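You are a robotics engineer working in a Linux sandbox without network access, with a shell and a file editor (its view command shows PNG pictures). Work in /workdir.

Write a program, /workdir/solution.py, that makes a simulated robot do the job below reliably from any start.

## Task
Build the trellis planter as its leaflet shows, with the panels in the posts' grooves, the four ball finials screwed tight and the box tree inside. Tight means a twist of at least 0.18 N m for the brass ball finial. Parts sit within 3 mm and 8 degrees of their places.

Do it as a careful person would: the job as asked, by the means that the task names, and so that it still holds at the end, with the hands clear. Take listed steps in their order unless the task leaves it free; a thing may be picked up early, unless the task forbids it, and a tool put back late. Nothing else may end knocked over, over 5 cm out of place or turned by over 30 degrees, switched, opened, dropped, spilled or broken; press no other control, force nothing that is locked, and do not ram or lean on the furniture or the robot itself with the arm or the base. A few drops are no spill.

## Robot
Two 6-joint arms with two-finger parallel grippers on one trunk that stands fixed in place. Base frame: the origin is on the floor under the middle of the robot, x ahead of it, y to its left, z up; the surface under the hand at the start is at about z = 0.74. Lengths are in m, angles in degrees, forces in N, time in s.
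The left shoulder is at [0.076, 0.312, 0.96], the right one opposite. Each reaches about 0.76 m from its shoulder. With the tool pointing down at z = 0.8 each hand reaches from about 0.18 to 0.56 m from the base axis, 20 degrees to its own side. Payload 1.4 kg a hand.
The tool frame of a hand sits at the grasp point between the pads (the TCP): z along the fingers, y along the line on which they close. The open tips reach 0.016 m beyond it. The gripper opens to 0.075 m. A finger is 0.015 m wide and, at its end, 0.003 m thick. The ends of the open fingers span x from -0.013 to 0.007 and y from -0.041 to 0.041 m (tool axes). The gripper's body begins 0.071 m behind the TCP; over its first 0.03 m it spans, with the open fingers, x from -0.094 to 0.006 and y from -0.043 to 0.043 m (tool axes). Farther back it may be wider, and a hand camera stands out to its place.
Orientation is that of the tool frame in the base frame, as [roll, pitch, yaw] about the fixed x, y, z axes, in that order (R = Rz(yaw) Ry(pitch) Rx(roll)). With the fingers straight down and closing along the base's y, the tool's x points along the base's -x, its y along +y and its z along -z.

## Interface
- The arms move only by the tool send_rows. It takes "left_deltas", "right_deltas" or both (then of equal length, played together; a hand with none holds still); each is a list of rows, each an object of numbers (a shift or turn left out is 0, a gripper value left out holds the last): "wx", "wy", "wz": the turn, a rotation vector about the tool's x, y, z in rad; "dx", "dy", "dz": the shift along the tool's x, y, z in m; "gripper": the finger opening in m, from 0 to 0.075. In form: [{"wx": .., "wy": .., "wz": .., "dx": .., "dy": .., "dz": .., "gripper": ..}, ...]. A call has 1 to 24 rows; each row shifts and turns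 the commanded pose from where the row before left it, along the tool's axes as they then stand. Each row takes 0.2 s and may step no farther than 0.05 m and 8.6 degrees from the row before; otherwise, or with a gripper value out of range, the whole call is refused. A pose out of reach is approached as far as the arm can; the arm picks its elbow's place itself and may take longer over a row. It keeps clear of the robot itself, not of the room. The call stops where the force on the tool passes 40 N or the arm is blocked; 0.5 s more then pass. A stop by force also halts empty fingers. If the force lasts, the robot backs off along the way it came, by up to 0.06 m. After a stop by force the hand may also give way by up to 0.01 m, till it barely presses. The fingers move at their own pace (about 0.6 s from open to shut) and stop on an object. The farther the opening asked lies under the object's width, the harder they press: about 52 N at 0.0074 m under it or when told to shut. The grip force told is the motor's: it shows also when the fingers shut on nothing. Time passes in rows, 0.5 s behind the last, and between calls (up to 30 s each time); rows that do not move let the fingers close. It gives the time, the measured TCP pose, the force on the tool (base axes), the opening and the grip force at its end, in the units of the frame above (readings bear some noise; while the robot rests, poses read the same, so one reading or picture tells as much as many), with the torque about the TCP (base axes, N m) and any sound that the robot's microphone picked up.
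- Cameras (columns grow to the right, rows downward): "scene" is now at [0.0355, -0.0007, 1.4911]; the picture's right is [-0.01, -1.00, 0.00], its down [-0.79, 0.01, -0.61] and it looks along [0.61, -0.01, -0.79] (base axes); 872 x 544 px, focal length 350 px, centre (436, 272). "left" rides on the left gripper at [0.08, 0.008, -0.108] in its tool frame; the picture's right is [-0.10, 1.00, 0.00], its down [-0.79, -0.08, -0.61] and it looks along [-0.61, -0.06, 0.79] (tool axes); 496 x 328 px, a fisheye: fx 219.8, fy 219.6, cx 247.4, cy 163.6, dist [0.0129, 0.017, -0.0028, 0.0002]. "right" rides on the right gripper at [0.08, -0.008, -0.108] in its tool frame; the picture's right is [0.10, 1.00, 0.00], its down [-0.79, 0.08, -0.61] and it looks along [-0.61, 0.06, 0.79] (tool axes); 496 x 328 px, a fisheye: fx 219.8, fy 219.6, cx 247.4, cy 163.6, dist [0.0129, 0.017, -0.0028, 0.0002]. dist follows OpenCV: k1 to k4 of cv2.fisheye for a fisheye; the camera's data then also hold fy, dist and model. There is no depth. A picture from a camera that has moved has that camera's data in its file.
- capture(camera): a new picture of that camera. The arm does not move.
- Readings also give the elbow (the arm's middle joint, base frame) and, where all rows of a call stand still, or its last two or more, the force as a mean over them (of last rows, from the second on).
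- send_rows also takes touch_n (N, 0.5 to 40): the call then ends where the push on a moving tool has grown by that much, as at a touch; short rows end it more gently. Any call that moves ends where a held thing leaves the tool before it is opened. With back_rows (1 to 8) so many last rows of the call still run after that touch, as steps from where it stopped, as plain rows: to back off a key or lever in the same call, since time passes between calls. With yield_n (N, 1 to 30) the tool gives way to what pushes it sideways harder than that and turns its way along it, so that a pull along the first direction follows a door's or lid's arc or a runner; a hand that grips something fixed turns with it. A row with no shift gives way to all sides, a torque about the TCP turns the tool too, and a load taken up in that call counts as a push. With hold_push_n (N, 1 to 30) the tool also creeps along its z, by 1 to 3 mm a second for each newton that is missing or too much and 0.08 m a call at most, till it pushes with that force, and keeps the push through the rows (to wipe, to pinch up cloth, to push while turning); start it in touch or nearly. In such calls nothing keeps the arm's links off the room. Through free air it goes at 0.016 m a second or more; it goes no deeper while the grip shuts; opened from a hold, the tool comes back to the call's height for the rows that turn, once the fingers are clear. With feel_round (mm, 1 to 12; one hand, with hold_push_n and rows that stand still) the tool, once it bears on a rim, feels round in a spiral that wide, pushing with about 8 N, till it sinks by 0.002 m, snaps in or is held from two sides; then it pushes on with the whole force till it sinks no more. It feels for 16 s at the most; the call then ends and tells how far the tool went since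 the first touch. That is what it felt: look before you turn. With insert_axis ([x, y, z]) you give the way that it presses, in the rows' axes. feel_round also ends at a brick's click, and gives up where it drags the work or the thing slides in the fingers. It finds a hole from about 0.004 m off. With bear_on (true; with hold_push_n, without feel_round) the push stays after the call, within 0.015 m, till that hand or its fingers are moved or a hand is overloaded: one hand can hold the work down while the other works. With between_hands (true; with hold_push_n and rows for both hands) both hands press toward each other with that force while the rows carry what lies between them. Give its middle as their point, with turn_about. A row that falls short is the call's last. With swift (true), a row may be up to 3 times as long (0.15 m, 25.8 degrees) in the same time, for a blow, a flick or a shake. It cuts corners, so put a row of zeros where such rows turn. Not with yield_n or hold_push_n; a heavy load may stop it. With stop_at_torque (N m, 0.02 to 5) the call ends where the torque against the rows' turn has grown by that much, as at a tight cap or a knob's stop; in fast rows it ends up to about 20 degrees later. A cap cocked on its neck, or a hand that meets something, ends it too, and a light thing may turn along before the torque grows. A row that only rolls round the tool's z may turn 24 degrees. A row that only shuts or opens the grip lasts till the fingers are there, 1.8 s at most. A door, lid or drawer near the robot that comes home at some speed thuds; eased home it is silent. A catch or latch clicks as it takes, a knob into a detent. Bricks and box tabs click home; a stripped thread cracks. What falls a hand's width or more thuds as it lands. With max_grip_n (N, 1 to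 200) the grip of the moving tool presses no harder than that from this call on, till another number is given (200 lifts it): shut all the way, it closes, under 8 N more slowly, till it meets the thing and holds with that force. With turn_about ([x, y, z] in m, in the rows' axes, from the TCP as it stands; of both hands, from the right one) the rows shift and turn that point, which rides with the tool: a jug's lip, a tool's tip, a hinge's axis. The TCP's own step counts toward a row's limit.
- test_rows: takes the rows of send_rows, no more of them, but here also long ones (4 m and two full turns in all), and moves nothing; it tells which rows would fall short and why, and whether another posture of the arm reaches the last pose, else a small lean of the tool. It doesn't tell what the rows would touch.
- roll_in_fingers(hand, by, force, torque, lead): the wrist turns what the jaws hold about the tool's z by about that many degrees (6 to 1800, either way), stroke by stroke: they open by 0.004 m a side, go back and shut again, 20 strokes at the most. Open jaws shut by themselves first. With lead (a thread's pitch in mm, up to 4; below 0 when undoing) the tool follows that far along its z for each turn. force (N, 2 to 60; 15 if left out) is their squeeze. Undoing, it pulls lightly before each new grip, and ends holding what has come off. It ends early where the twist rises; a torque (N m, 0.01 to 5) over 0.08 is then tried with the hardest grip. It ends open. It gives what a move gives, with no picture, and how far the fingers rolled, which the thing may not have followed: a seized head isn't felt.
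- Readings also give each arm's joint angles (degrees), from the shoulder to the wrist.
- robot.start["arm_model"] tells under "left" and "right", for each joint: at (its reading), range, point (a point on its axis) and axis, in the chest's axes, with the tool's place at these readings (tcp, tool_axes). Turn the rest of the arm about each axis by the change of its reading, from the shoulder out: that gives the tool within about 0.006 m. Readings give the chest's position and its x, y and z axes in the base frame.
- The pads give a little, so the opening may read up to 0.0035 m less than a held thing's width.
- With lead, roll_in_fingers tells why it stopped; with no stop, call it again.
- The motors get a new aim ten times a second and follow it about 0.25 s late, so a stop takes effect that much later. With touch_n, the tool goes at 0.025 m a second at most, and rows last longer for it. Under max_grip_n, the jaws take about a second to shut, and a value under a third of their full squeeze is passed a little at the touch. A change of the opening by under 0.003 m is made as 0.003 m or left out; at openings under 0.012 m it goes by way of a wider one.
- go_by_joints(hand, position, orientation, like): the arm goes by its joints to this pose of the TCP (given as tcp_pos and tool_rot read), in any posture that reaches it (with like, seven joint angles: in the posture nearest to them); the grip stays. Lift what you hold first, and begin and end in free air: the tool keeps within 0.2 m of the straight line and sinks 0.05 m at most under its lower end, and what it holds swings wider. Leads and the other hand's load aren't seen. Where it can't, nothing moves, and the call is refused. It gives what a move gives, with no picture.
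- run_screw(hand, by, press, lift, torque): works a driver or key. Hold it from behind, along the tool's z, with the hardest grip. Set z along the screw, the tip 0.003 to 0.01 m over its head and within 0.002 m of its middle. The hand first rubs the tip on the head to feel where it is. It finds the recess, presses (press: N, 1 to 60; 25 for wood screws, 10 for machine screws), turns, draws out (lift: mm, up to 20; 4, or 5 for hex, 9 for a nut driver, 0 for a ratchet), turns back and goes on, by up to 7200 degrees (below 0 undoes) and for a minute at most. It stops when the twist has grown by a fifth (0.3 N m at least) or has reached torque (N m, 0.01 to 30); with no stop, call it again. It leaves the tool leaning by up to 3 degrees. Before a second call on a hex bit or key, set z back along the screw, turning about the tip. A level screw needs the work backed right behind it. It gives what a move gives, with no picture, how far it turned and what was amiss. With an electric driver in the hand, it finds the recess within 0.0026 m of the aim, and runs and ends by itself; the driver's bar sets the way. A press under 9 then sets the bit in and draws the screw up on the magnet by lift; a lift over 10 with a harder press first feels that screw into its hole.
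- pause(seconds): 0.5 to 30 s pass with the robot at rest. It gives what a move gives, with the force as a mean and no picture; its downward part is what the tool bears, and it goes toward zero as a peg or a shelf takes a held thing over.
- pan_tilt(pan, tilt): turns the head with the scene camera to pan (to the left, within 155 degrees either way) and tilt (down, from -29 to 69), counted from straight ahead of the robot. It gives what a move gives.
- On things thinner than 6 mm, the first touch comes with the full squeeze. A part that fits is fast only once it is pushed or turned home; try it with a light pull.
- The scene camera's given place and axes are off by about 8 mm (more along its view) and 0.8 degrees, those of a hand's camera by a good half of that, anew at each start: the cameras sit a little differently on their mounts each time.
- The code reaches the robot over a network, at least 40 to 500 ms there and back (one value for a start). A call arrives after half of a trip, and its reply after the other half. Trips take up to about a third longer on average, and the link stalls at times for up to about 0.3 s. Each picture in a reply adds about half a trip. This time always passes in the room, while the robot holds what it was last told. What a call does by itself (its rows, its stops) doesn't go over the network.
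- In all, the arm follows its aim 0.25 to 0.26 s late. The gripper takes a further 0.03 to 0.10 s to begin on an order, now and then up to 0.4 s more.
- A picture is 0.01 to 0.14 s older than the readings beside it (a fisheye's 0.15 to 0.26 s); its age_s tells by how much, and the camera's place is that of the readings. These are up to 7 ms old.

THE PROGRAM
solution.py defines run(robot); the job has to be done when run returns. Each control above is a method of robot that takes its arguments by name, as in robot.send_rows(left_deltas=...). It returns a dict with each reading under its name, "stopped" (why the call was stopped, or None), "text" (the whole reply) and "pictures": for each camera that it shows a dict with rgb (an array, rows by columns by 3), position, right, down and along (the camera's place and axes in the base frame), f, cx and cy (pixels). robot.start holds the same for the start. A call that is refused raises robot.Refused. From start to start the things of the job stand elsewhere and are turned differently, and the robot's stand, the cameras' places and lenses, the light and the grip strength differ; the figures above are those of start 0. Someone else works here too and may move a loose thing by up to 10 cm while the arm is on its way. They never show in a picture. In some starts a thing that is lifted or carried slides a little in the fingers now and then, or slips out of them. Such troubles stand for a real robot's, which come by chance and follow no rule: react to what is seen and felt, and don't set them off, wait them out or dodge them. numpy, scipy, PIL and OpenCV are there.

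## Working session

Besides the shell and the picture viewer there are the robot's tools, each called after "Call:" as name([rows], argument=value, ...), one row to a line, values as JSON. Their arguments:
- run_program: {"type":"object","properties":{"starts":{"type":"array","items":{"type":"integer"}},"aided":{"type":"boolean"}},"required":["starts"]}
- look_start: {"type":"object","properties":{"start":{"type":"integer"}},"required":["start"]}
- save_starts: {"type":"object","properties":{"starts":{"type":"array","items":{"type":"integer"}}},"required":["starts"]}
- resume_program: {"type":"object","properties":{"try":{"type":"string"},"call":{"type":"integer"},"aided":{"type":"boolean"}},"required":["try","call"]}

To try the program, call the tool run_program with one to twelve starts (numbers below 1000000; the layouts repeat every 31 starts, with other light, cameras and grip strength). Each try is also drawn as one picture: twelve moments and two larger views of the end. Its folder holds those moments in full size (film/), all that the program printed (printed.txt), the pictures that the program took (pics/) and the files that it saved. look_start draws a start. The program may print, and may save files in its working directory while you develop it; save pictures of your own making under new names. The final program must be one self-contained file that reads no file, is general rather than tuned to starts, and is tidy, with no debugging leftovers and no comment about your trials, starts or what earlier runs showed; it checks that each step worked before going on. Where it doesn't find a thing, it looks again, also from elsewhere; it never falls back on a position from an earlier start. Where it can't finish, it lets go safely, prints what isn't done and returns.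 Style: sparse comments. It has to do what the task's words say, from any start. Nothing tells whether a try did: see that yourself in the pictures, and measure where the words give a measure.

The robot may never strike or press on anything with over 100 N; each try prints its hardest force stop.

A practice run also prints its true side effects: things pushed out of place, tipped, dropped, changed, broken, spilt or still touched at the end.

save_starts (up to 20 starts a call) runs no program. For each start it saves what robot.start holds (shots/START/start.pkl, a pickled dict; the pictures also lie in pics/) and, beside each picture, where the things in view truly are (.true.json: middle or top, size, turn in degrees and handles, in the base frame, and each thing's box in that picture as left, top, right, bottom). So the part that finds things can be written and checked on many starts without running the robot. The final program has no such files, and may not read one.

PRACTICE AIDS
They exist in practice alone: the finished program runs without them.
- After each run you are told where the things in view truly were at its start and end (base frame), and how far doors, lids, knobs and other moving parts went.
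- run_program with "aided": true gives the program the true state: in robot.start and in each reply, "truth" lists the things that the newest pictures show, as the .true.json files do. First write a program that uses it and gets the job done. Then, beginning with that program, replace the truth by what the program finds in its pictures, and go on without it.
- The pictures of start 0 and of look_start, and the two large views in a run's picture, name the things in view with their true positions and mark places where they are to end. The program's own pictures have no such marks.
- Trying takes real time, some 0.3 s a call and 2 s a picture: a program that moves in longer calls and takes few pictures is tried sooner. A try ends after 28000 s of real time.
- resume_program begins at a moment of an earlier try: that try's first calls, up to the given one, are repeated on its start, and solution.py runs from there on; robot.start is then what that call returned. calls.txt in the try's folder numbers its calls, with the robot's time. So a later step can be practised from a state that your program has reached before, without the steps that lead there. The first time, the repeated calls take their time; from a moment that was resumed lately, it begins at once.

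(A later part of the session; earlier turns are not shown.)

```bash
cd /workdir; cat src/e_survey.py src/f_job.py
```

```text
# ---------------------------------------------------------------- finding things by colour

# Mean and spread of each colour against the table's wood: logs of red/green, blue/green and green.
TINTS = {'wood': ((0.0, 0.0, 0.0), (0.09, 0.12, 0.8)),
         'slate': ((-0.26, 0.38, -0.4), (0.09, 0.12, 0.4)),
         'green': ((-0.46, -0.08, -0.3), (0.16, 0.25, 1.0)),
         'white': ((-0.13, 0.22, 0.35), (0.1, 0.13, 0.4)),
         'board': ((0.14, -0.06, -0.2), (0.06, 0.12, 0.6)),
         'brass': ((0.18, -1.0, -0.3), (0.22, 0.35, 0.9)),
         'clay': ((0.42, -0.15, -0.7), (0.16, 0.22, 0.8))}


def table_grid(xs, ys, step):
    xs, ys = np.arange(*xs, step), np.arange(*ys, step)
    return np.stack(np.meshgrid(xs, ys, [TABLE], indexing='ij'), -1).reshape(-1, 3)


class Overview(View):
    """A picture from the head, sorted into colours."""

    def __init__(self, picture, camera):
        super().__init__(picture, camera)
        image = cv2.GaussianBlur(self.rgb, (0, 0), 0.8) + 4
        wood = np.median(self.look_up(image, self.pixels(table_grid((0.22, 0.7), (-0.3, 0.3), 0.01))), axis=0)
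        red, green, blue = np.moveaxis(np.log(image / wood), 2, 0)
        colour = np.stack([red - green, blue - green, green], -1)
        self.tints = {name: np.exp(-0.5 * (((colour - mean) / spread) ** 2).sum(2)) * self.usable
                      for name, (mean, spread) in TINTS.items()}

    def near_edge(self):
        """The x at which the table begins in front of the robot."""
        grid = table_grid((0.1, 0.4), (-0.1, 0.1), 0.002)
        wood = self.look_up(self.tints['wood'], self.pixels(grid))
        xs = np.unique(grid[:, 0])
        return xs[np.cumsum(wood.reshape(len(xs), -1).mean(1) - 0.3).argmin()]

    def places(self, bodies, attitudes, grid, count):
        """The best (score, pose) pairs for the first body, with the others fixed to it."""
        paints = [(tint, apply(inv(bodies[0].pose) @ body.pose, spots), weight)
                  for body in bodies for tint, spots, weight in body.shape.paints]
        scores = np.zeros((len(attitudes), len(grid)))
        for score, attitude in zip(scores, attitudes):
            for tint, spots, weight in paints:
                pixels = self.pixels(grid[:, None] + apply(attitude, spots))
                score += weight * self.look_up(self.tints[tint], pixels).mean(1)
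        best, found = scores.max(0) / sum(max(weight, 0) for _, _, weight in paints), []
        for _ in range(count):
            i = best.argmax()
            found.append((best[i], shift(*grid[i]) @ attitudes[scores[:, i].argmax()]))
            best[np.linalg.norm(grid - grid[i], axis=1) < 0.03] = -np.inf
        return found


# ---------------------------------------------------------------- the work cell

PARKED = {side: shift(0.25, 0.46 * sign, 0.98) @ pointing(25 * sign) for side, sign in SIGN.items()}
HEAD_POSES = ((0, 62), (12, 55), (-12, 55))
SEARCH_AREA = (0.2, 0.76), (-0.58, 0.58)
LEAST_AGREEMENT = 0.42
ON_TABLE = (doubt((1, 1, 0), (0, 0, 0.6)), 0.0), (doubt((7, 7, 0), (0, 0, 4)), 0.1)
IN_HAND = ((doubt((0.4, 0, 0.4), (0, 0.4, 0)), 0.0), (doubt((0.6, 0, 0.6), (0, 4, 0)), 0.03),
           (doubt((5, 0.5, 5), (1, 8, 1)), 0.17))
HAULED = (doubt((2, 1, 2), (1.5, 2.5, 4)), 0.0), (doubt((4, 2, 4), (3, 5, 8)), 0.08)
GRIPPED = doubt((1.2, 0.5, 1.2), (0.7, 1.3, 0.7))
SEATED = doubt((0.4, 0.4, 2), (0.2, 0.2, 2))
UNFIT = 1000.0
WIDTHS = {'post': 24 * MM, 'panel': 6 * MM, 'rim': 27 * MM, 'finial': 26 * MM, 'tree': 54 * MM}
MASSES = {'post': 0.025, 'panel': 0.02, 'rim': 0.08, 'finial': 0.07, 'tree': 0.21}
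CLEARANCES = {'post': 2.0 * MM, 'panel': 1.2 * MM, 'rim': 1.3 * MM, 'finial': 1.2 * MM}
STUD_LEAD = 5.5 * MM


def raised(pose, height):
    return shift(z=height) @ pose


def levelled(pose, z=TABLE):
    return standing(*pose[:2, 3], z, yaw_of(pose))


def bearing(side, point):
    offset = point - shoulder(side)
    return np.degrees(np.arctan2(offset[1], offset[0]))


def cheapest(options):
    """The best of (cost, choice) pairs."""
    cost, choice = min(options, key=lambda option: option[0], default=(UNFIT, None))
    if cost >= UNFIT:
        raise Trouble('neither hand can get at it')
    return choice


class Thing(Frame):

    def __init__(self, kind, parent, local):
        super().__init__(parent, local, SHAPES[kind])
        self.kind = kind

    @property
    def skin(self):
        return apply(self.pose, self.shape.skin)


class Fitting:
    """A held part's way into its seat on the base, and the search for the hole."""

    def __init__(self, arm, base, seat):
        self.arm, self.part, self.base, self.seat = arm, arm.held, base, seat
        self.aside = np.zeros(3)
        self.spots = table_grid((-6 * MM, 6.1 * MM), (-6 * MM, 6.1 * MM), MM / 2) * [1, 1, 0]
        ahead = unit(self.goal(0)[:3, 0] * [1, 1, 0])
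        self.odds = (1 + (self.spots @ ahead / (3 * MM)) ** 2 + (self.spots @ np.cross(UP, ahead) / (2 * MM)) ** 2) ** -2

    @property
    def offset(self):
        return self.part.at - (self.base.pose @ self.seat)[:3, 3]

    @property
    def height(self):
        return self.offset[2]

    def goal(self, height):
        """The tool's pose that holds the part this far above its seat."""
        return shift(*self.aside + height * UP) @ self.base.pose @ self.seat @ inv(self.arm.palm.local @ self.part.local)

    def missed(self):
        """Notes that the hole is not where the part stands, and aims at the likeliest place left."""
        gaps = np.linalg.norm((self.spots - self.offset)[:, :2], axis=1)
        self.odds *= 1 - 0.8 * np.exp(-(gaps / CLEARANCES[self.part.kind]) ** 2)
        self.aside = self.spots[self.odds.argmax()]

    def lower(self, height):
        """Goes down for as long as the part follows. Returns whether it came that low."""
        while self.height > height + 2 * MM:
            before = self.height
            self.arm.line(self.goal(max(before - 25 * MM, height)), free=False, speed=0.01)
            if self.height > before - MM:
                break
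        note('down', self)
        return self.height < height + 8 * MM


class Cell:
    """The robot and what it knows of the things on the table."""

    def __init__(self, robot):
        self.robot, self.estimate, self.things = robot, Estimate(), []
        self.arms = {side: Arm(robot, side, self.estimate) for side in SIGN}
        self.neck = Frame(None, np.eye(4))
        self.eye = self.estimate.forget(Frame(self.neck, np.eye(4)), doubt((8, 8, 11), 0.9))

    def add(self, kind, parent=None, local=shift(x=2.0), spread=np.zeros(6)):
        self.things.append(self.estimate.forget(Thing(kind, parent, local), spread))
        return self.things[-1]

    def group(self, root):
        return [root] + [thing for thing in self.things if thing.parent is root]

    # -------- looking

    def picture(self, arm):
        return View(self.robot.capture(camera=arm.side)['pictures'][arm.side], arm.camera)

    def calibrate(self, arm):
        """Finds where the hand's camera really sits, from its own fingers."""
        for opening in (FULL_OPENING, 30 * MM, 50 * MM):
            arm.grip(opening)
            self.estimate.find(self.picture(arm), arm.outlines, (), 0.5)

    def track(self, arm, view, frame, bodies, cases, enough=0.93):
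        """Finds bodies that ride on a frame. Each case is a spread of its moves and a toll for assuming it."""
        before, found, best = self.estimate.state(), None, LEAST_AGREEMENT
        for spread, toll in cases:
            if best + toll < enough:
                self.estimate.restore(before)
                self.estimate.loosen(frame, spread)
                share = self.estimate.find(view, bodies, self.things + arm.bulk, best + toll)
                if share >= best + toll:
                    found, best = self.estimate.state(), share - toll
        self.estimate.restore(found or before)
        if not found:
            raise Trouble(f'the {bodies[0].kind} is not where it was')

    def look(self, arm, root=None, steady=False):
        """Checks on a thing that stands on the table, and on what the hand holds."""
        view = self.picture(arm)
        if root and sum(Edges(view, body, self.things + arm.bulk).extent() for body in self.group(root)) > 2 * LEAST_EDGE:
            self.track(arm, view, root, self.group(root), ON_TABLE, 0.68)
        if arm.held and not (steady and arm.held.kind == 'panel'):
            self.track(arm, view, arm.palm, [arm.held], IN_HAND)
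        return view

    def overview(self, pan, tilt):
        for arm in self.arms.values():
            self.park(arm)
        self.robot.pan_tilt(pan=pan, tilt=tilt)
        picture = self.robot.capture(camera='scene')['pictures']['scene']
        self.neck.local = camera_pose(picture)
        return Overview(picture, self.eye)

    def put(self, view, root, pose, spread):
        root.local = pose
        self.estimate.forget(root, spread)
        self.estimate.pin(view, root, 2.0)

    def locate(self, view, root, attitudes, spread):
        """Searches the whole table for a thing by its colours, and confirms it by its edges."""
        group, before = self.group(root), self.estimate.state()
        for score, pose in view.places(group, attitudes, table_grid(*SEARCH_AREA, 0.008), 3):
            self.put(view, root, pose, spread)
            if score > 0.25 and self.estimate.find(view, group, self.things, 0.5) >= 0.5:
                return True
            self.estimate.restore(before)
        return False

    def locate_balls(self, view, balls):
        others = [thing for thing in self.things if thing not in balls]
        places = view.places(balls[:1], [np.eye(4)], table_grid(*SEARCH_AREA, 0.003), 8)
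        places = [pose for score, pose in places if score > 0.35 and not any(
            thing.shape.hides(apply(inv(thing.pose), self.eye.at), apply(inv(thing.pose) @ pose, [BALL_HEIGHT * UP]))
            for thing in others)][:len(balls)]
        gaps = [[np.linalg.norm(ball.at - pose[:3, 3]) for pose in places] for ball in balls]
        for i, j in zip(*linear_sum_assignment(np.sqrt(gaps))):
            self.put(view, balls[i], places[j], doubt((100, 100, 0.2), 0))
        return len(places) == len(balls)

    # -------- moving

    def room(self, arm, pose, opening, ignore=()):
        """How far the hand, at this pose, stays from the things and the table."""
        points = np.vstack([thing.skin for thing in self.things if thing not in ignore and thing is not arm.held])
        points = points[np.linalg.norm(points - pose[:3, 3], axis=1) < 0.22]
        places = [shift(y=opening / 2), shift(y=-opening / 2), np.eye(4), arm.housing.local]
        least = 1.0
        for piece, place in zip([*arm.bulk, arm.housing], places):
            if len(points):
                least = min(least, piece.shape.distance(apply(inv(pose @ place), points)))
            if piece not in arm.fingers:
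                least = min(least, apply(pose @ place, piece.shape.skin)[:, 2].min() - TABLE)
        return least

    def strain(self, arm, poses, opening=None, ignore=()):
        """A cost for tool poses that are near the limits of reach or close to other things."""
        margin = min(arm.margin(pose) for pose in poses)
        if margin < 2.5:
            return UNFIT
        cost = max(16 - margin, 0) ** 2 / 16
        if opening is not None:
            room = min(self.room(arm, pose, opening, ignore) for pose in poses) / MM
            cost += UNFIT if room < 1 else max(14 - room, 0) ** 2 / 6
        return cost

    def overhead(self, arm, pose, floor):
        """A pose near this one at which the hand and its load stay above `floor`."""
        pieces = [piece for piece in (*arm.bulk, arm.housing, arm.held) if piece]
        points = np.vstack([apply(pose @ inv(arm.pose) @ piece.pose, piece.shape.skin) for piece in pieces])
        pose = raised(pose, max(floor - points[:, 2].min(), 0))
        inward = unit((shoulder(arm.side) - pose[:3, 3]) * [1, 1, 0])
        poses = [shift(*inward * by) @ pose for by in sorted(np.arange(-12, 41) * 5 * MM, key=abs)]
        return next((pose for pose in poses if arm.margin(pose) > 5), pose)

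    def fly(self, arm, goal, opening=None):
        """Rises over whatever stands on the way and moves to a place above the goal."""
        way = np.linspace(arm.pose[:2, 3], goal[:2, 3], 12)
        points = np.vstack([thing.skin for thing in self.things if thing is not arm.held])
        near = np.linalg.norm(points[:, None, :2] - way, axis=2).min(1) < 0.1
        floor = points[near, 2].max(initial=TABLE + 0.135) + 0.025
        high = self.overhead(arm, arm.pose, floor)
        if apart(high, arm.pose)[0] > 8 * MM:
            arm.line(high)
        arm.swing(self.overhead(arm, goal, floor), opening=opening)

    def park(self, arm):
        if apart(arm.pose, PARKED[arm.side])[0] > 0.05:
            self.fly(arm, PARKED[arm.side])

    def clear_way(self, arm):
        for other in self.arms.values():
            if other is not arm:
                self.park(other)

    # -------- handling

    def reach_for(self, arm, thing, hold, opening, away=0.03 * UP):
        """Brings the open fingers round a thing; `hold` is the tool's pose in its frame."""
        root = thing.parent or thing
        self.clear_way(arm)
        self.fly(arm, shift(*2 * away) @ thing.pose @ hold, opening)
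        self.look(arm, root)
        for share in (1.0, 0.6):
            arm.line(shift(*share * away) @ thing.pose @ hold)
            self.look(arm, root)
        if arm.settle(thing.pose @ hold) > 5 * MM:
            raise Trouble(f'the fingers do not get round the {thing.kind}')

    def attach(self, arm, part, local):
        part.origin = part.parent, part.local
        part.parent, part.local, arm.held, arm.palm.local = arm.palm, local, part, np.eye(4)
        self.estimate.forget(part, np.zeros(6))
        self.estimate.forget(arm.palm, GRIPPED)

    def take(self, arm, part, hold, opening, grasp=None, away=0.03 * UP):
        """Picks a part up. Where it must be met at a slant, as `grasp`, it settles into `hold` once free."""
        meet = hold if grasp is None else grasp
        self.reach_for(arm, part, meet, opening, away)
        x, _, z = step_between(arm.pose, part.pose @ meet)[:3]
        arm.grip(0, 200 if grasp is None else 6)
        if arm.gap < WIDTHS[part.kind] - 5 * MM:
            raise Trouble(f'the fingers missed the {part.kind}')
        self.attach(arm, part, shift(x, 0, z) @ inv(hold))
        arm.load = MASSES[part.kind]
        arm.line(raised(arm.pose, 0.024), speed=0.01)
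        if grasp is not None:
            arm.grip(0)
        self.look(arm)

    def approach(self, fit, height):
        self.fly(fit.arm, fit.goal(height))
        fit.arm.line(fit.goal(height))
        self.look(fit.arm, fit.base)

    def slide_in(self, fit, entry, release=MM):
        """Lowers a part over rods or into grooves, which it first meets `entry` above its seat."""
        arm = fit.arm
        self.approach(fit, entry + 20 * MM)
        for _ in range(12):
            arm.line(fit.goal(entry + 11 * MM))
            self.look(arm, fit.base, steady=True)
            note('hover', fit)
            arm.line(fit.goal(entry + 4 * MM), fit.goal(entry - 9 * MM), free=False)
            self.look(arm, fit.base, steady=True)
            note('seen', fit)
            if fit.height < entry - 4 * MM and tilt_of(fit.part.pose) < 4 and fit.lower(release):
                return
            fit.missed()
            arm.rise(entry + 22 * MM - fit.height, free=False)
            self.look(arm, fit.base)
        raise Trouble(f'the {fit.part.kind} does not go in')

    def thread_on(self, fit):
        """Dabs a finial on its stud, here and there, till it sinks to the start of the thread."""
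        arm = fit.arm
        self.approach(fit, STUD_LEAD + 20 * MM)
        for attempt in range(40):
            arm.line(fit.goal(STUD_LEAD + (6 if attempt % 4 else 11) * MM), free=False)
            if attempt % 4 == 0:
                self.look(arm, fit.base)
            note('hover', fit)
            arm.line(fit.goal(STUD_LEAD + 3 * MM), fit.goal(-4 * MM), free=False)
            note('felt', fit)
            if fit.height < STUD_LEAD - MM:
                self.look(arm, fit.base)
                note('seen', fit)
                if fit.height < STUD_LEAD - 3 * MM:
                    return
            fit.missed()
        raise Trouble('the finial does not go on')

    def centre_in(self, fit, lift):
        """Lowers the tree through the rim, and sets it down again till it stands in the middle."""
        arm = fit.arm
        self.approach(fit, lift)
        for height in (110 * MM, 75 * MM, 35 * MM):
            arm.line(fit.goal(height))
            self.look(arm, fit.base)
            note('hover', fit)
        for tolerance in np.linspace(1.3, 2.5, 12) * MM:
            arm.line(fit.goal(9 * MM), free=False)
            self.look(arm, fit.base)
            note('hover', fit)
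            arm.line(fit.goal(-3 * MM), free=False)
            self.look(arm, fit.base)
            note('seen', fit)
            aside = fit.offset * [1, 1, 0]
            if fit.height < 3.5 * MM and np.linalg.norm(aside) < tolerance:
                return
            fit.aside = np.clip(fit.aside - 0.4 * aside, -6 * MM, 6 * MM)
        raise Trouble('the tree does not come to the middle')

    def let_go(self, arm, target, seat, spread=SEATED, opening=0.0):
        part, arm.load = arm.held, 0.0
        arm.relax()
        arm.grip(np.clip(arm.gap + 0.016, opening, FULL_OPENING))
        part.parent, part.local, arm.held = target, seat, None
        self.estimate.forget(part, spread)
```

```bash
cd /workdir; cat src/g_build.py; cat dev/hooks.py dev/make.py dev/dry.py dev/x1.py dev/sum.sh
```

```text
# ---------------------------------------------------------------- the job

BUILD_SPOT, BUILD_SPREAD = np.array([0.32, 0.025]), np.array([0.005, 0.012])
ANYWHERE = doubt((100, 100, 0.3), (0.1, 0.1, 3.5))
SCREW_TORQUE = 0.26
LEAST_TURNS = 4.5


def corner(index, height, yaw=0.0):
    """A pose on one of the base's rods; a post at yaw 0 has its grooves facing its neighbours."""
    return turn('z', 90 * index) @ standing(-ROD_OFFSET, -ROD_OFFSET, height, yaw)


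def side_of(index):
    return turn('z', 90 * index) @ standing(0, -ROD_OFFSET, SLAB_TOP)


class Builder(Cell):

    def __init__(self, robot):
        super().__init__(robot)
        self.base, self.rack, self.rest, self.rim, self.tree = map(self.add, ('base', 'rack', 'rest', 'rim', 'tree'))
        self.posts = [self.add('post', self.rack, standing(x, 0, 8 * MM, 90 * k - 90), doubt((0.5, 0.5, 0.2), (0.2, 0.2, 1)))
                      for k, x in enumerate(RACK_ROW)]
        self.panels = [self.add('panel', self.rack, standing(x, 130 * MM, 9.7 * MM, -90), doubt((0.5, 0.5, 0.3), (1, 0.2, 0.5)))
                       for x in RACK_ROW]
        self.finials = [self.add('finial') for _ in range(4)]
        self.table_edge, self.turns, self.tight = None, dict.fromkeys(self.finials, 0.0), []

    def loose(self, kind):
        return [thing for thing in self.things if thing.kind == kind and thing.parent is not self.base]

    # -------- finding the parts

    def survey(self):
        """Finds whatever is still loose on the table, looking again from other sides if need be."""
        def yaws(thing, span, z=0.0):
            return [standing(0, 0, z, yaw_of(thing.pose) + yaw) for yaw in range(-span // 2, span // 2, 6)]

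        searches = {'base': lambda view: self.locate(view, self.base, yaws(self.base, 90), ANYWHERE)}
        if len(self.group(self.rack)) > 1:
            searches['rack'] = lambda view: self.locate(view, self.rack, yaws(self.rack, 360), ANYWHERE)
        if not self.rim.parent:
            searches['rim'] = lambda view: self.locate(view, self.rim, yaws(self.rim, 90, REST_TOP), ANYWHERE)
        if not self.tree.parent:
            searches['tree'] = lambda view: self.locate(view, self.tree, [np.eye(4)], doubt((100, 100, 0.3), 0))
        balls = [finial for finial in self.finials if not finial.parent]
        if balls:
            searches['finials'] = lambda view: self.locate_balls(view, balls)
        for pan, tilt in HEAD_POSES:
            view = self.overview(pan, tilt)
            searches = {name: search for name, search in searches.items() if not search(view)}
            if not searches:
                break
        if self.table_edge is None:
            self.table_edge, self.rest.local = view.near_edge(), levelled(self.rim.pose)
        if searches:
            raise Trouble('not found: ' + ', '.join(searches))

    def prepare(self):
        for arm in self.arms.values():
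            self.park(arm)
            self.calibrate(arm)
        self.survey()

    # -------- the base

    def plan_slide(self):
        """A way for the base across the table to where both hands reach all over it."""
        step, grid = 0.01, table_grid((0.22, 0.72), (-0.25, 0.25), 0.01)
        others = np.vstack([thing.skin for thing in self.things if thing not in self.group(self.base)])
        others = np.unique(others[:, :2].round(2), axis=0)
        room = np.abs(grid[:, None, :2] - others).max(2).min(1) - 86 * MM
        room = np.minimum(room, grid[:, 0] - 70 * MM - self.table_edge)
        toll = 1 + np.maximum(25 - room / MM, 0) ** 2 / 60
        lengths = np.linalg.norm(grid[:, None] - grid, axis=2) / step
        graph = np.where(lengths < 2.3, lengths * (toll + toll[:, None]) / 2, 0)
        start = np.linalg.norm(grid - self.base.at, axis=1).argmin()
        cost, previous = dijkstra(graph, indices=start, return_predecessors=True)
        route = [(cost + toll + (((grid[:, :2] - BUILD_SPOT) / BUILD_SPREAD) ** 2).sum(1)).argmin()]
        while route[0] != start:
            route.insert(0, previous[route[0]])
        return grid[route]

    def askew(self):
        return wrap(yaw_of(self.base.pose), 90)

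    def pull(self, route):
        """Pulls the base by one rod and turns it square, till another rod should take over."""
        spots = list(route[::-2][::-1][1:]) + [route[-1]] * 2
        turns = np.minimum(6.0 * np.arange(1, len(spots) + 1), abs(self.askew())) * np.sign(self.askew())
        legs = [standing(*spot, yaw_of(self.base.pose) - by) for spot, by in zip(spots, turns)]
        way, options = unit(spots[:3][-1] - self.base.at), []
        for arm, rod, quarter, lean in itertools.product(self.arms.values(), range(4), range(4), (20, 30, 40)):
            hold = corner(rod, 0.075) @ pointing(90 * quarter, lean)
            start = self.base.pose @ hold
            cost = self.strain(arm, [raised(start, 0.06)])
            cost += self.strain(arm, [start], 0.03) if cost < UNFIT else 0
            count = 0
            while cost < UNFIT and count < len(legs) and self.strain(arm, [legs[count] @ hold], 0.03, [self.base]) < 20:
                count += 1
            if count >= 2:
                lever = (start[:3, 3] - self.base.at) / ROD_OFFSET
                drift = np.sign(np.cross(lever, way)[2])
                cost += 3 * drift * self.askew() - 8 * lever @ way - 4 * min(count, 6) + lean / 10
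                options.append((cost, (arm, hold, legs[:count], drift)))
        arm, hold, legs, drift = cheapest(options)
        print('pull', arm.side, brief(hold), len(legs), drift, self.askew())
        self.reach_for(arm, self.base, hold, 0.04)
        arm.grip(0)
        if arm.gap < 5 * MM:
            raise Trouble('the fingers missed the rod')
        self.attach(arm, self.base, inv(hold))
        lead = np.zeros(6)
        try:
            for leg in legs:
                lead = arm.haul(leg @ hold, lead)
                self.track(arm, self.picture(arm), arm.palm, [self.base], HAULED)
                print('leg', brief(leg), brief(self.base.pose), arm.gap, lead, truth_of('slate base'))
                if drift * self.askew() > 7 or apart(leg, self.base.pose)[0] > 0.05:
                    break
        finally:
            self.let_go(arm, None, levelled(self.base.pose), doubt((5, 5, 0.3), (0.1, 0.1, 3)), 0.04)
            arm.rise(0.06)
        self.look(arm, self.base)

    def slide_base(self):
        for _ in range(10):
            route = self.plan_slide()
            if np.linalg.norm(route[-1] - self.base.at) < 0.015 and abs(self.askew()) < 10:
                return
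            self.pull(route)
        raise Trouble('the base does not come within reach')

    # -------- the parts

    def confirm(self, arm, part, seat, lift=0.045):
        """Draws the hand back and checks that the part sits where it should."""
        arm.rise(lift)
        view = self.look(arm, self.base)
        seen = agreement([Edges(view, part, self.things + arm.bulk).measure(1.4)])
        print('seated', part.kind, '%.2f' % seen, brief(inv(seat) @ part.local), truth_of(part, self.base))
        if seen < 0.3 or apart(part.local, seat)[0] > 0.004:
            raise Trouble(f'the {part.kind} does not sit in its place')

    def plan(self, kind, seats, ways):
        """The nearest loose part, and the best of its ways that leaves a fitting seat for each of the rest."""
        taken = [thing.local[:2, 3] for thing in self.group(self.base) if thing.kind == kind]
        seats = [seat for seat in seats if all(np.linalg.norm(seat[:2, 3] - spot) > 0.02 for spot in taken)]
        parts = sorted(self.loose(kind), key=lambda part: part.at[0])
        table = np.full((len(parts), len(seats)), UNFIT)
        options = [list(ways(part, seats, parts[:k + 1])) for k, part in enumerate(parts)]
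        for row, choices in zip(table, options):
            for cost, index, _ in choices:
                row[index] = min(row[index], cost)
        best = linear_sum_assignment(table)[1][0]
        print('plan', table[0, best])
        return parts[0], cheapest((cost, choice) for cost, index, choice in options[0] if index == best)

    def post_ways(self, post, seats, gone):
        for arm, quarter, lean in itertools.product(self.arms.values(), range(4), (10, 15, 20, 25, 30, 35)):
            hold = shift(z=POST_LENGTH - 7 * MM) @ pointing(90 * quarter, lean) @ shift(x=3 * MM)
            cost = self.strain(arm, [raised(post.pose @ hold, h) for h in (0, 0.05)], 0.042, gone) + lean / 5
            for index, seat in enumerate(seats) if cost < UNFIT else ():
                place = self.base.pose @ seat @ hold
                total = cost + self.strain(arm, [raised(place, STUD_TOP - SLAB_TOP + 0.02)])
                for release in (0.002, 0.008, 0.014, 0.022) if total < UNFIT else ():
                    yield (total + self.strain(arm, [raised(place, release)], 0.04) + release * 700,
                           index, (arm, hold, seat, release))

    def set_post(self):
        post, (arm, hold, seat, release) = self.plan('post', [corner(i, SLAB_TOP) for i in range(4)], self.post_ways)
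        print('way', arm.side, brief(hold), brief(seat), release)
        self.take(arm, post, hold, 0.042)
        self.slide_in(Fitting(arm, self.base, seat), STUD_TOP - SLAB_TOP, release)
        self.let_go(arm, self.base, seat)
        self.confirm(arm, post, seat)

    def panel_ways(self, panel, seats, gone):
        for arm, half, lean, slant in itertools.product(self.arms.values(), range(2), (0, 10, 20), range(0, 21, 4)):
            depth = (19 if slant <= 4 else 12) * MM
            hold = shift(z=PANEL_HEIGHT - depth) @ pointing(180 * half, lean) @ shift(3 * MM, 0, -16 * MM)
            hinge = shift(z=PANEL_HEIGHT - depth / 2)
            outward = np.sign((panel.at - shoulder(arm.side)) @ panel.pose[:3, 1])
            grasp = hinge @ turn('x', outward * slant) @ inv(hinge) @ hold
            cost = self.strain(arm, [raised(panel.pose @ grasp, h) for h in (0, 0.03)], 0.03, gone) + 1.5 * slant + lean / 5
            for (index, seat), flip in itertools.product(enumerate(seats), (0, 180)) if cost < UNFIT else ():
                place = self.base.pose @ seat @ turn('z', flip) @ hold
                total = cost + self.strain(arm, [raised(place, POST_LENGTH + 0.02)])
                if total < UNFIT:
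                    yield (total + self.strain(arm, [place], 0.024),
                           index, (arm, hold, grasp if slant else None, seat @ turn('z', flip)))

    def set_panel(self):
        panel, (arm, hold, grasp, seat) = self.plan('panel', [side_of(i) for i in range(4)], self.panel_ways)
        print('way', arm.side, brief(hold if grasp is None else grasp), brief(seat))
        self.take(arm, panel, hold, 0.03, grasp)
        self.slide_in(Fitting(arm, self.base, seat), POST_LENGTH)
        self.let_go(arm, self.base, seat)
        self.confirm(arm, panel, seat)

    def set_rim(self):
        rim, options = self.rim, []
        for arm, bar, half, lean in itertools.product(self.arms.values(), range(4), range(2), (0, 10, 20, 30)):
            hold = turn('z', 90 * bar) @ shift(0, -57.5 * MM, MM) @ pointing(180 * half, lean) @ shift(z=-16 * MM)
            cost = self.strain(arm, [raised(rim.pose @ hold, h) for h in (0, 0.05)], 0.045, [rim, self.rest]) + lean / 5
            for quarter in range(4) if cost < UNFIT else ():
                seat = standing(0, 0, POST_TOP, 90 * quarter)
                place = self.base.pose @ seat @ hold
                total = cost + self.strain(arm, [place, raised(place, 0.05)]) + apart(place, rim.pose @ hold)[1] / 30
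                options.append((total, (arm, hold, seat)))
        arm, hold, seat = cheapest(options)
        print('plan', min(o[0] for o in options))
        self.take(arm, rim, hold, 0.045)
        self.slide_in(Fitting(arm, self.base, seat), STUD_TOP - POST_TOP)
        self.let_go(arm, self.base, seat)
        self.confirm(arm, rim, seat)

    def round_ways(self, holds, opening, lift, part, seats, gone):
        """Ways to take a round part and set it down with the hand pointing about away from its shoulder."""
        for arm, (toll, hold), swing in itertools.product(self.arms.values(), holds, (0, -25, 25, -50, 50, -80, 80)):
            hold = turn('z', bearing(arm.side, part.at) + swing - yaw_of(part.pose)) @ hold
            cost = self.strain(arm, [raised(part.pose @ hold, h) for h in (0, 0.03, 0.06)], opening, gone)
            for (index, seat), aside in itertools.product(enumerate(seats), (0, -30, 30)) if cost < UNFIT else ():
                spot = self.base.pose @ seat
                seat = seat @ turn('z', bearing(arm.side, spot[:3, 3]) + aside - yaw_of(spot @ hold @ turn('y', 180)))
                place = self.base.pose @ seat @ hold
                total = cost + toll + (abs(swing) + abs(aside)) / 10 + self.strain(arm, [raised(place, lift)])
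                yield total + self.strain(arm, [place], opening), index, (arm, hold, seat)

    def set_finial(self):
        holds = [(lean / 5, shift(z=BALL_HEIGHT) @ pointing(0, lean) @ shift(3 * MM, 0, -6 * MM)) for lean in (0, 15, 30, 40)]
        seats = [corner(i, STUD_TOP - STUD_LEAD) for i in range(4)]
        finial, (arm, hold, seat) = self.plan('finial', seats, partial(self.round_ways, holds, 0.045, 0.03))
        self.take(arm, finial, hold, 0.045)
        self.thread_on(Fitting(arm, self.base, seat))
        self.let_go(arm, self.base, seat)
        self.confirm(arm, finial, seat, 0.03)

    def tighten(self):
        finial = min((finial for finial in self.finials if finial not in self.tight), key=lambda finial: finial.at[1])
        options = []
        for arm in self.arms.values():
            yaw = bearing(arm.side, finial.at) - yaw_of(finial.pose)
            hold = shift(z=BALL_HEIGHT) @ pointing(yaw) @ shift(z=-5 * MM)
            cost = self.strain(arm, [finial.pose @ turn('z', by) @ hold for by in (-60, 0, 60)])
            options.append((cost + 100 * np.linalg.norm(shoulder(arm.side) - finial.at), (arm, hold)))
        (arm, hold), stops = cheapest(options), 0
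        for _ in range(12):
            finial.local[2, 3] = max(STUD_TOP - STUD_LEAD - self.turns[finial] * THREAD_PITCH, RIM_TOP)
            self.estimate.forget(finial, doubt((0.3, 0.3, 0.5), 0))
            if apart(arm.pose, finial.pose @ hold)[0] > 0.06:
                self.clear_way(arm)
                self.fly(arm, finial.pose @ hold, 0.045)
            arm.line(raised(finial.pose @ hold, 0.015), opening=0.045)
            self.look(arm, self.base)
            arm.settle(finial.pose @ hold)
            rolled, tight = arm.roll(1260, SCREW_TORQUE)
            self.turns[finial] += rolled / 360
            stops += tight and self.turns[finial] > LEAST_TURNS
            arm.grip(0.045)
            print('rolled', rolled, tight, self.turns[finial], truth_of(finial, self.base))
            if stops == 2:
                self.tight.append(finial)
                return arm.rise(0.03)
        raise Trouble('the finial does not come tight')

    def set_tree(self):
        lift = RIM_TOP - SLAB_TOP + 0.045
        holds = [(abs(lean - 40) / 5, shift(z=CROWN_HEIGHT) @ pointing(0, lean) @ shift(6 * MM, 0, 0)) for lean in (20, 30, 40, 50, 60)]
        tree, (arm, hold, seat) = self.plan('tree', [shift(z=SLAB_TOP)], partial(self.round_ways, holds, FULL_OPENING, lift))
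        self.take(arm, tree, hold, FULL_OPENING, away=-0.06 * (tree.pose @ hold)[:3, 2])
        self.centre_in(Fitting(arm, self.base, seat), lift - 0.01)
        self.let_go(arm, self.base, seat)
        arm.line(arm.pose @ shift(z=-0.06))
        self.estimate.loosen(tree, doubt((2, 2, 0), 0))
        self.confirm(arm, tree, seat, 0.02)

    def steps(self):
        yield 'prepare', self.prepare
        yield 'base', self.slide_base
        for i in range(4):
            yield f'post {i + 1}', self.set_post
        for i in range(4):
            yield f'panel {i + 1}', self.set_panel
        yield 'rim', self.set_rim
        for i in range(4):
            yield f'finial {i + 1}', self.set_finial
        for i in range(4):
            yield f'screw {i + 1}', self.tighten
        yield 'tree', self.set_tree
        yield 'park', lambda: [self.park(arm) for arm in self.arms.values()]

import traceback
_G={'truth':{}}
import builtins as _b, sys as _sys
_log=open('log.txt','w',buffering=1)
def print(*a,**k): _b.print(*a,file=_log)
def note(tag,fit):
    fresh=_G.get('pic')==_G['job'].robot.n
    print(tag,np.round(fit.aside[:2]*1000,1),np.round(fit.offset*1000,1),'tilt %.1f'%tilt_of(fit.part.pose),truth_of(fit.part,fit.base) if fresh else '')
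class _Rec:
    def __init__(s,robot):
        s._r=robot;s.start=robot.start;s.Refused=robot.Refused;s.n=0
    def __getattr__(s,name):
        f=getattr(s._r,name)
        def call(**k):
            r=f(**k);s.n+=1
            ex=[l for l in r.get('text','').split('\n') if l and not l.startswith(('time:','left_','right_','chest','head pan','left joints allow','right joints allow'))]
            if name!='capture' and (ex or r.get('stopped')): print('   !!',s.n,name,r.get('stopped'),ex)
            if name=='capture': _G['pic']=s.n
            if r.get('truth') is not None: _G['truth']=r['truth']
            if 'right_force' in r: _G['last']=r
            return r
        return call
def truth_of(thing,base=None):
    if not _G['truth']: return ''
    if isinstance(thing,str): return [(t['centre'],t['yaw'],t['tilt']) for t in _G['truth'] if t['name']==thing]
    kind=thing.kind
    h={'post':.043,'panel':.0425,'rim':.005,'finial':.0165,'tree':.0975,'base':.0665}[kind]
    c=apply(thing.pose,[0,0,h]);T=[t for t in _G['truth'] if kind in t['name']]
    if not T: return ''
    t=min(T,key=lambda t:np.linalg.norm(t['centre']-c))
    b=[t for t in _G['truth'] if t['name']=='slate base']
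    if base is None or not b: return 'TRUE %s yaw %s tilt %s'%(t['centre'],t['yaw'],t['tilt'])
    B=standing(*b[0]['centre'][:2],TABLE+h,b[0]['yaw'])
    return 'TRUE %s yaw %.0f tilt %s'%(np.round(apply(inv(B),t['centre'])*1000,1),wrap(t['yaw']-b[0]['yaw'],90),t['tilt'])
_find=Estimate.find
def _find2(self,view,bodies,screens,least):
    job=_G['job'];_G['k']=_G.get('k',0)+1
    before=[inv(view.camera.pose)@b.pose for b in bodies[:1]];t0=_time.process_time()
    a=_find(self,view,bodies,screens,least)
    kinds='+'.join(sorted({([k for k,s in SHAPES.items() if s is b.shape]+['finger'])[0] for b in bodies}))
    d=step_between(before[0]@bodies[0].pivot,inv(view.camera.pose)@bodies[0].pose@bodies[0].pivot)
    print('   look %d call %d %s %.2f moved %s %s (%.1fs)'%(_G['k'],job.robot.n,kinds,a,np.round(d[:3]*1000,1),np.round(np.degrees(d[3:]),1),_time.process_time()-t0))
    if a>=least or 'k0' not in _G or _G['k0']!=job.robot.n: pickle.dump(dict(after=dumps((job,view.camera,bodies,screens)),png=cv2.imencode('.png',view.rgb.astype(np.uint8))[1],focal=view.focal,centre=view.centre,dist=view.dist,truth=_G['truth'],kinds=kinds,a=a),open('look%03d.pkl'%_G['k'],'wb'))
    _G['k0']=job.robot.n
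    return a
Estimate.find=_find2
_follow=Arm.follow
_moves=[]
def _follow2(self,path,**k):
    start=self.joints;sag,fr=self.sag.copy(),self.friction.copy()
    r=_follow(self,path,**k)
    _moves.append(dict(side=self.side,start=start,path=np.array(path),end=self.joints,sag=sag,friction=fr,k=k,n=_G['job'].robot.n,held=None if self.held is None else [n for n,s in SHAPES.items() if s is self.held.shape][0],force=np.r_[_G['last'][self.side+'_force'],_G['last'][self.side+'_moment']]))
    return r
Arm.follow=_follow2
def run(robot):
    np.set_printoptions(suppress=True,linewidth=200,precision=3)
    rec=_Rec(robot)
    if RESUME:
        job,rec.n,first=loads(base64.b64decode(RESUME),rec);_G['k']=500;first=FIRST or first
    else: job,first=Builder(rec),None
    _G['job']=job
    if not hasattr(job,'turns'): job.turns=dict.fromkeys(job.finials,0.0)
    try:
        for name,step in job.steps():
            if first and name!=first: continue
            first=None
            print('==',name,'call',rec.n);open('state_%s.bin'%name.replace(' ',''),'wb').write(dumps((job,rec.n,name)))
            if name==STOP: break
            for attempt in range(3):
                try: step();break
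                except Trouble as e:
                    _G.setdefault('troubles',[]).append(name+': '+str(e))
                    print('TROUBLE',name,e,'call',rec.n);traceback.print_exc(file=_log,limit=-3)
                    for c in ('scene','left','right'): rec.capture(camera=c)
                    print('gaps',[a.gap for a in job.arms.values()],'truth',[(t['name'][-8:],t['centre'],t['yaw'],t['tilt']) for t in _G['truth']])
                    if any(a.held for a in job.arms.values()) or attempt==2: raise
                    for a in job.arms.values():
                        if a.gap<.012: a.grip(.04)
                    job.survey()
        else: open('state_end.bin','wb').write(dumps((job,rec.n,'end')));print('== end call',rec.n)
    except Exception: traceback.print_exc(file=_log);_b.print(traceback.format_exc()[-200:])
    for a in job.arms.values(): print(a.side,'errors',a.errors.local,'friction',a.friction,'sag',a.sag)
    _b.print('reached',name,'troubles',_G.get('troubles'),'cpu %.0f'%_time.process_time())
    pickle.dump(_moves,open('moves.pkl','wb'))
"""make.py [stop] [state file] [first step] [extra file] : dev build; make.py final : clean build"""
import sys,glob,base64
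src=''.join(open(f).read() for f in sorted(glob.glob('/workdir/src/*.py')))
if sys.argv[1:2]==['final']: open('/workdir/solution.py','w').write(src);sys.exit()
a=sys.argv[1:]+['']*4
res=base64.b64encode(open(a[1],'rb').read()).decode() if a[1] else ''
src+=open('/workdir/dev/common.py').read()+'\nSTOP=%r\nRESUME=%r\nFIRST=%r\n'%(a[0],res,a[2])+open('/workdir/dev/hooks.py').read()
if a[3]: src+=open(a[3]).read()
open('/workdir/solution.py','w').write(src);compile(src,'s','exec')
"""Kinematic dry run of the plans on all layouts."""
from dv2 import *
import time,traceback,contextlib
G=load('abcdefg');globals().update(G)
G['Trouble']=Trouble
class Fake:
    Refused=Exception
    def __init__(s,st):
        s.start=pickle.load(open(f'/workdir/shots/{st}/start.pkl','rb'));s.T={k:read_pose(s.start,k) for k in SIGN};s.gap={k:.075 for k in SIGN};s.n=0;s.worst=(1,'');s.job=None;s.body=99
    def reply(s):
        r=dict(stopped=None,text='');s.n+=1
        for k in SIGN:
            r[k+'_tcp_pos']=s.T[k][:3,3];r[k+'_tool_rot']=Rotation.from_matrix(s.T[k][:3,:3]).as_euler('xyz',degrees=True);r[k+'_finger_gap']=s.gap[k]
        return r
    def go_by_joints(s,hand,position,orientation):
        s.T[hand]=pose_of(Rotation.from_euler('xyz',orientation,degrees=True).as_matrix(),position);return s.reply()
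    def roll_in_fingers(s,**k):
        r=s.reply();r['fingers rolled']=k['by'];r['text']='rose to the torque';return r
    def send_rows(s,**k):
        if 'feel_round' in k: return dict(s.reply(),stopped='it sank')
        for side in SIGN:
            for row in k.get(side+'_deltas',[]):
                s.T[side]=s.T[side]@step_pose(np.array([row.get(x,0) for x in ROW_KEYS]))
                if 'gripper' in row: s.gap[side]=row['gripper'] or s.width
        return s.reply()
def dry(st,verbose=False,mod=None):
    R=Fake(st);job=Builder(R);th=truth(st);log=[]
    if os.path.exists(f'/workdir/dev/layouts.pkl'): th=pickle.load(open('/workdir/dev/layouts.pkl','rb'))[st]
    P=lambda t,z=TABLE,dy=0:standing(*t['centre'][:2],z,t['yaw']+dy)
    job.base.local=P(th['slate base'][0]);p=th['trellis panel'];job.rack.local=P(dict(centre=np.mean([t['centre'] for t in p],0),yaw=p[0]['yaw']),dy=90)@shift(y=-.13)
    job.rest.local=P(th['square top rim'][0]);job.rim.local=raised(job.rest.local,.017);job.tree.local=P(th['potted box tree'][0])
    for f,t in zip(job.finials,th['brass ball finial']): f.local=P(t)
    for k in MASSES: MASSES[k]=1e-9
    job.table_edge=.19
    job.picture=lambda arm:None;job.track=lambda *a:None;job.survey=lambda:None;job.calibrate=lambda a:None
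    job.confirm=lambda arm,part,seat,lift=.045:arm.rise(lift)
    rf=job.reach_for
    def reach(arm,thing,*a,**k): R.width=WIDTHS.get(thing.kind,.008);job.target=thing;rf(arm,thing,*a,**k)
    job.reach_for=reach
    job.target=None;worst={}
    fo=Arm.follow
    def follow(self,path,**k):
        for q in list(path)[::2]:
            T=forward(self.side,q);m=self.margin(T)
            r=job.room(self,T,self.gap,[job.target,job.rest]+([job.base] if name=='base' else []))*1000
            if self.held:
                pts=apply(T@inv(self.pose),self.held.skin)
                if k.get('free',True) and np.linalg.norm(path[-1]-path[0])>25:
                    r=min([r]+[1000*t.shape.distance(apply(inv(t.pose),pts)) for t in job.things if t is not self.held and t.kind not in('rack','rest')])
            w=worst.setdefault(name,[99,99]);w[0]=min(w[0],m);w[1]=min(w[1],r)
        return fo(self,path,**k)
    Arm.follow=follow
    G['truth_of']=lambda *a:''
    G['print']=(print if verbose else lambda *a:log.append((name,)+a))
    if mod: mod(job)
    out=''
    for name,step in job.steps():
        if verbose: print('==',name)
        try: step()
        except Trouble as e:
            out+=' FAIL %s: %s'%(name,e)
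            if verbose: traceback.print_exc()
            break
    Arm.follow=fo
    costs=' '.join('%.0f'%l[-1] for l in log if l[1]=='plan' and l[-1] is not None)
    print(st,'calls',R.n,'base',np.round(job.base.at[:2],3),'pulls',sum(l[1]=='pull' for l in log),'|',costs,'|',' '.join('%s m%.0f r%.0f'%(k,*w) for k,w in worst.items() if w[0]<2 or w[1]<4),out,flush=True)
if __name__=='__main__':
    sts=[int(x) for x in sys.argv[1:]] or range(31)
    for st in sts:
        try: dry(st,len(sts)==1)
        except KeyError as e: print(st,'missing',e)

def run(robot):
    np.set_printoptions(suppress=True,linewidth=200,precision=1)
    rec=_Rec(robot);job=Builder(rec);_G['job']=job
    def show(arm,tag):
        r=_G['last'];_b.print(tag,'t %.2f'%r['time'],np.array(r[arm.side+'_joint angles']),inverse(arm.side,read_pose(r,arm.side))[0],brief(read_pose(r,arm.side)),r[arm.side+'_force'],r[arm.side+'_moment'])
    for side,q in (('left',[23.1,60.5,27.3,72.5,86.6,-9.4]),('right',[-14,59.5,25,82,90,0])):
        arm=job.arms[side];job.park(arm);q=np.array(q)
        try: arm.swing(forward(side,q),opening=.04)
        except Trouble as e: _b.print(e)
        _b.print('goal',q,brief(forward(side,q)));show(arm,'end')
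        for i in range(3):
            r=rec.capture(camera=side);_b.print('  cam',brief(camera_pose(r['pictures'][side])@inv(arm.housing.local)),[k for k in r if k!='text'][:5])
        for i in range(2): rec.pause(seconds=.5);show(arm,'pause');rec.capture(camera=side)
        arm.take(_G['last']);job.park(arm)
#!/bin/bash
# sum.sh run-dir from to
f=$1/log.txt; [ -f $f ] || f=$1/printed.txt
sed -n "/== $2/,/== ${3:-zzz}/p" $f | grep -E '^(==|way|hover|seen|felt|down|seated|rolled|TROUBLE|   !!)' | sed -E 's/; the commanded pose.*measured one//; s/\x27(left|right)_[^\x27]*\x27//g' | cut -c1-${W:-150}
```

```bash
cd /workdir; ls runs; ls runs/026* | head -20; grep -h TROUBLE runs/02[3-6]*/*/log.txt | sed -E 's/call [0-9]+//' | sort | uniq -c | sort -rn | head -40; cat dev/common.py dev/dv2.py dev/show.py; ls runs/026*/*54*/ | head -30; ls runs/026*/*54*/pics | tail -5
```

```text
003_start29
004_start0
005_start0
006_start0
007_start0
008_start0
008_start19
008_start22
009_start0
009_start7
023_start0
023_start17
023_start29
023_start3
023_start9
024_start32
024_start33
024_start35
024_start36
024_start37
024_start38
024_start39
024_start41
024_start42
024_start43
025_start41
026_start44
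026_start45
026_start46
026_start47
026_start48
026_start49
026_start50
026_start51
026_start52
026_start53
026_start54
026_start55
027_start45
027_start51
runs/026_start44:
calls.txt
film
film.png
log.txt
look001.pkl
look002.pkl
look003.pkl
look004.pkl
look005.pkl
look006.pkl
look007.pkl
look008.pkl
look009.pkl
look010.pkl
look011.pkl
look012.pkl
look013.pkl
look014.pkl
look015.pkl

# ================= dev only
import pickle, gzip, io, base64, time as _time
def _shapes():
    return {id(s):k for k,s in SHAPES.items()}
class _P(pickle.Pickler):
    def persistent_id(self,o):
        if isinstance(o,type) and globals().get(o.__name__) is o and o.__name__[0]!='_' and o.__name__ not in('Rotation','ConvexHull'): return ('c',o.__name__)
        if type(o).__name__=='_Rec': return ('r','')
        if type(o).__name__=='Shape' and id(o) in _shapes(): return ('s',_shapes()[id(o)])
class _U(pickle.Unpickler):
    robot=None
    def persistent_load(self,p):
        return globals()[p[1]] if p[0]=='c' else SHAPES[p[1]] if p[0]=='s' else self.robot
def dumps(o):
    b=io.BytesIO();_P(b,4).dump(o);return gzip.compress(b.getvalue(),1)
def loads(b,robot=None):
    u=_U(io.BytesIO(gzip.decompress(b)));u.robot=robot;return u.load()
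def overlay(view,bodies,screens,s=2):
    im=cv2.resize((255*(np.clip(view.rgb,0,255)/255)**.75).astype(np.uint8)[...,::-1],None,fx=s,fy=s,interpolation=cv2.INTER_CUBIC)
    for b in bodies:
        e=Edges(view,b,screens).measure(1.4)
        if not len(e.uv): continue
        for p,k in zip(e.uv,(np.abs(e.misses())<1)&(e.strength>.3)):
            cv2.circle(im,tuple(np.int32((p+.5)*s*16-8).tolist()),10 if s<3 else 16,(255,255,0) if k else (255,0,255),-1,cv2.LINE_AA,4)
    return im
def brief(T):
    r=Rotation.from_matrix(T[:3,:3]).as_euler('xyz',degrees=True)
    return '[%.1f %.1f %.1f | %.1f %.1f %.1f]'%(*(T[:3,3]*1000),*r)
import glob,pickle,json,sys,os,gzip,io
import cv2,numpy as np
def load(names,dev=True):
    g={'__name__':'sol'}
    for f in sorted(glob.glob('/workdir/src/*.py')):
        if os.path.basename(f)[0] in names: exec(compile(open(f).read(),f,'exec'),g)
    if dev: exec(compile(open('/workdir/dev/common.py').read(),'common','exec'),g)
    g.pop('__name__')
    return g
def mosaic(ims, cols, out=None):
    h=max(i.shape[0] for i in ims); w=max(i.shape[1] for i in ims)
    rows=(len(ims)+cols-1)//cols
    M=np.zeros((rows*h,cols*w,3),np.uint8)
    for k,i in enumerate(ims):
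        M[(k//cols)*h:(k//cols)*h+i.shape[0],(k%cols)*w:(k%cols)*w+i.shape[1]]=i
    if out: cv2.imwrite(out,M)
    return M
def truth(st):
    th={}
    for t in json.load(open(f'/workdir/shots/{st}/pics/000_scene.true.json'))['things']: th.setdefault(t['name'],[]).append(t)
    return th
np.set_printoptions(suppress=True,linewidth=190,precision=2)
"""show.py run k1 k2 ... [-s scale] [-b x0,y0,x1,y1] [-c cols] [-r refit] [-n no overlay]"""
from dv2 import *
import argparse
globals().update(load('abcdefg'))
def get(run,k,which='after'):
    d=pickle.load(open(glob.glob(f'/workdir/runs/{run}*')[0]+'/look%03d.pkl'%k,'rb'))
    job,cam,bodies,screens=loads(d[which])
    pic=dict(rgb=cv2.imdecode(d['png'],1),f=d['focal'][0],fy=d['focal'][1],cx=d['centre'][0]+.5,cy=d['centre'][1]+.5,dist=d['dist'])
    return job,View(pic,cam),bodies,screens,d
if __name__=='__main__':
    p=argparse.ArgumentParser();p.add_argument('run');p.add_argument('k',nargs='+',type=int);p.add_argument('-s',type=float,default=1.5);p.add_argument('-b');p.add_argument('-c',type=int,default=2);p.add_argument('-r',action='store_true');p.add_argument('-n',action='store_true');p.add_argument('-p',action='store_true')
    a=p.parse_args();ims=[]
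    for k in a.k:
        job,v,bodies,screens,d=get(a.run,k,'after')
        if a.r: print(k,job.estimate.find(v,bodies,screens),d['a'])
        im=overlay(v,[] if a.n else bodies,screens,a.s)
        if a.b:
            b=[int(float(x)*a.s) for x in a.b.split(',')];im=im[b[1]:b[3],b[0]:b[2]].copy()
        cv2.putText(im,'%d %.2f'%(k,d['a']),(4,16),0,.55,(0,255,255),1,cv2.LINE_AA);ims.append(im)
    mosaic(ims,min(a.c,len(ims)),'/workdir/v/a.png')grep: runs/02[3-6]*/*/log.txt: No such file or directory
ls: cannot access 'runs/026*/*54*/': No such file or directory
ls: cannot access 'runs/026*/*54*/pics': No such file or directory
```

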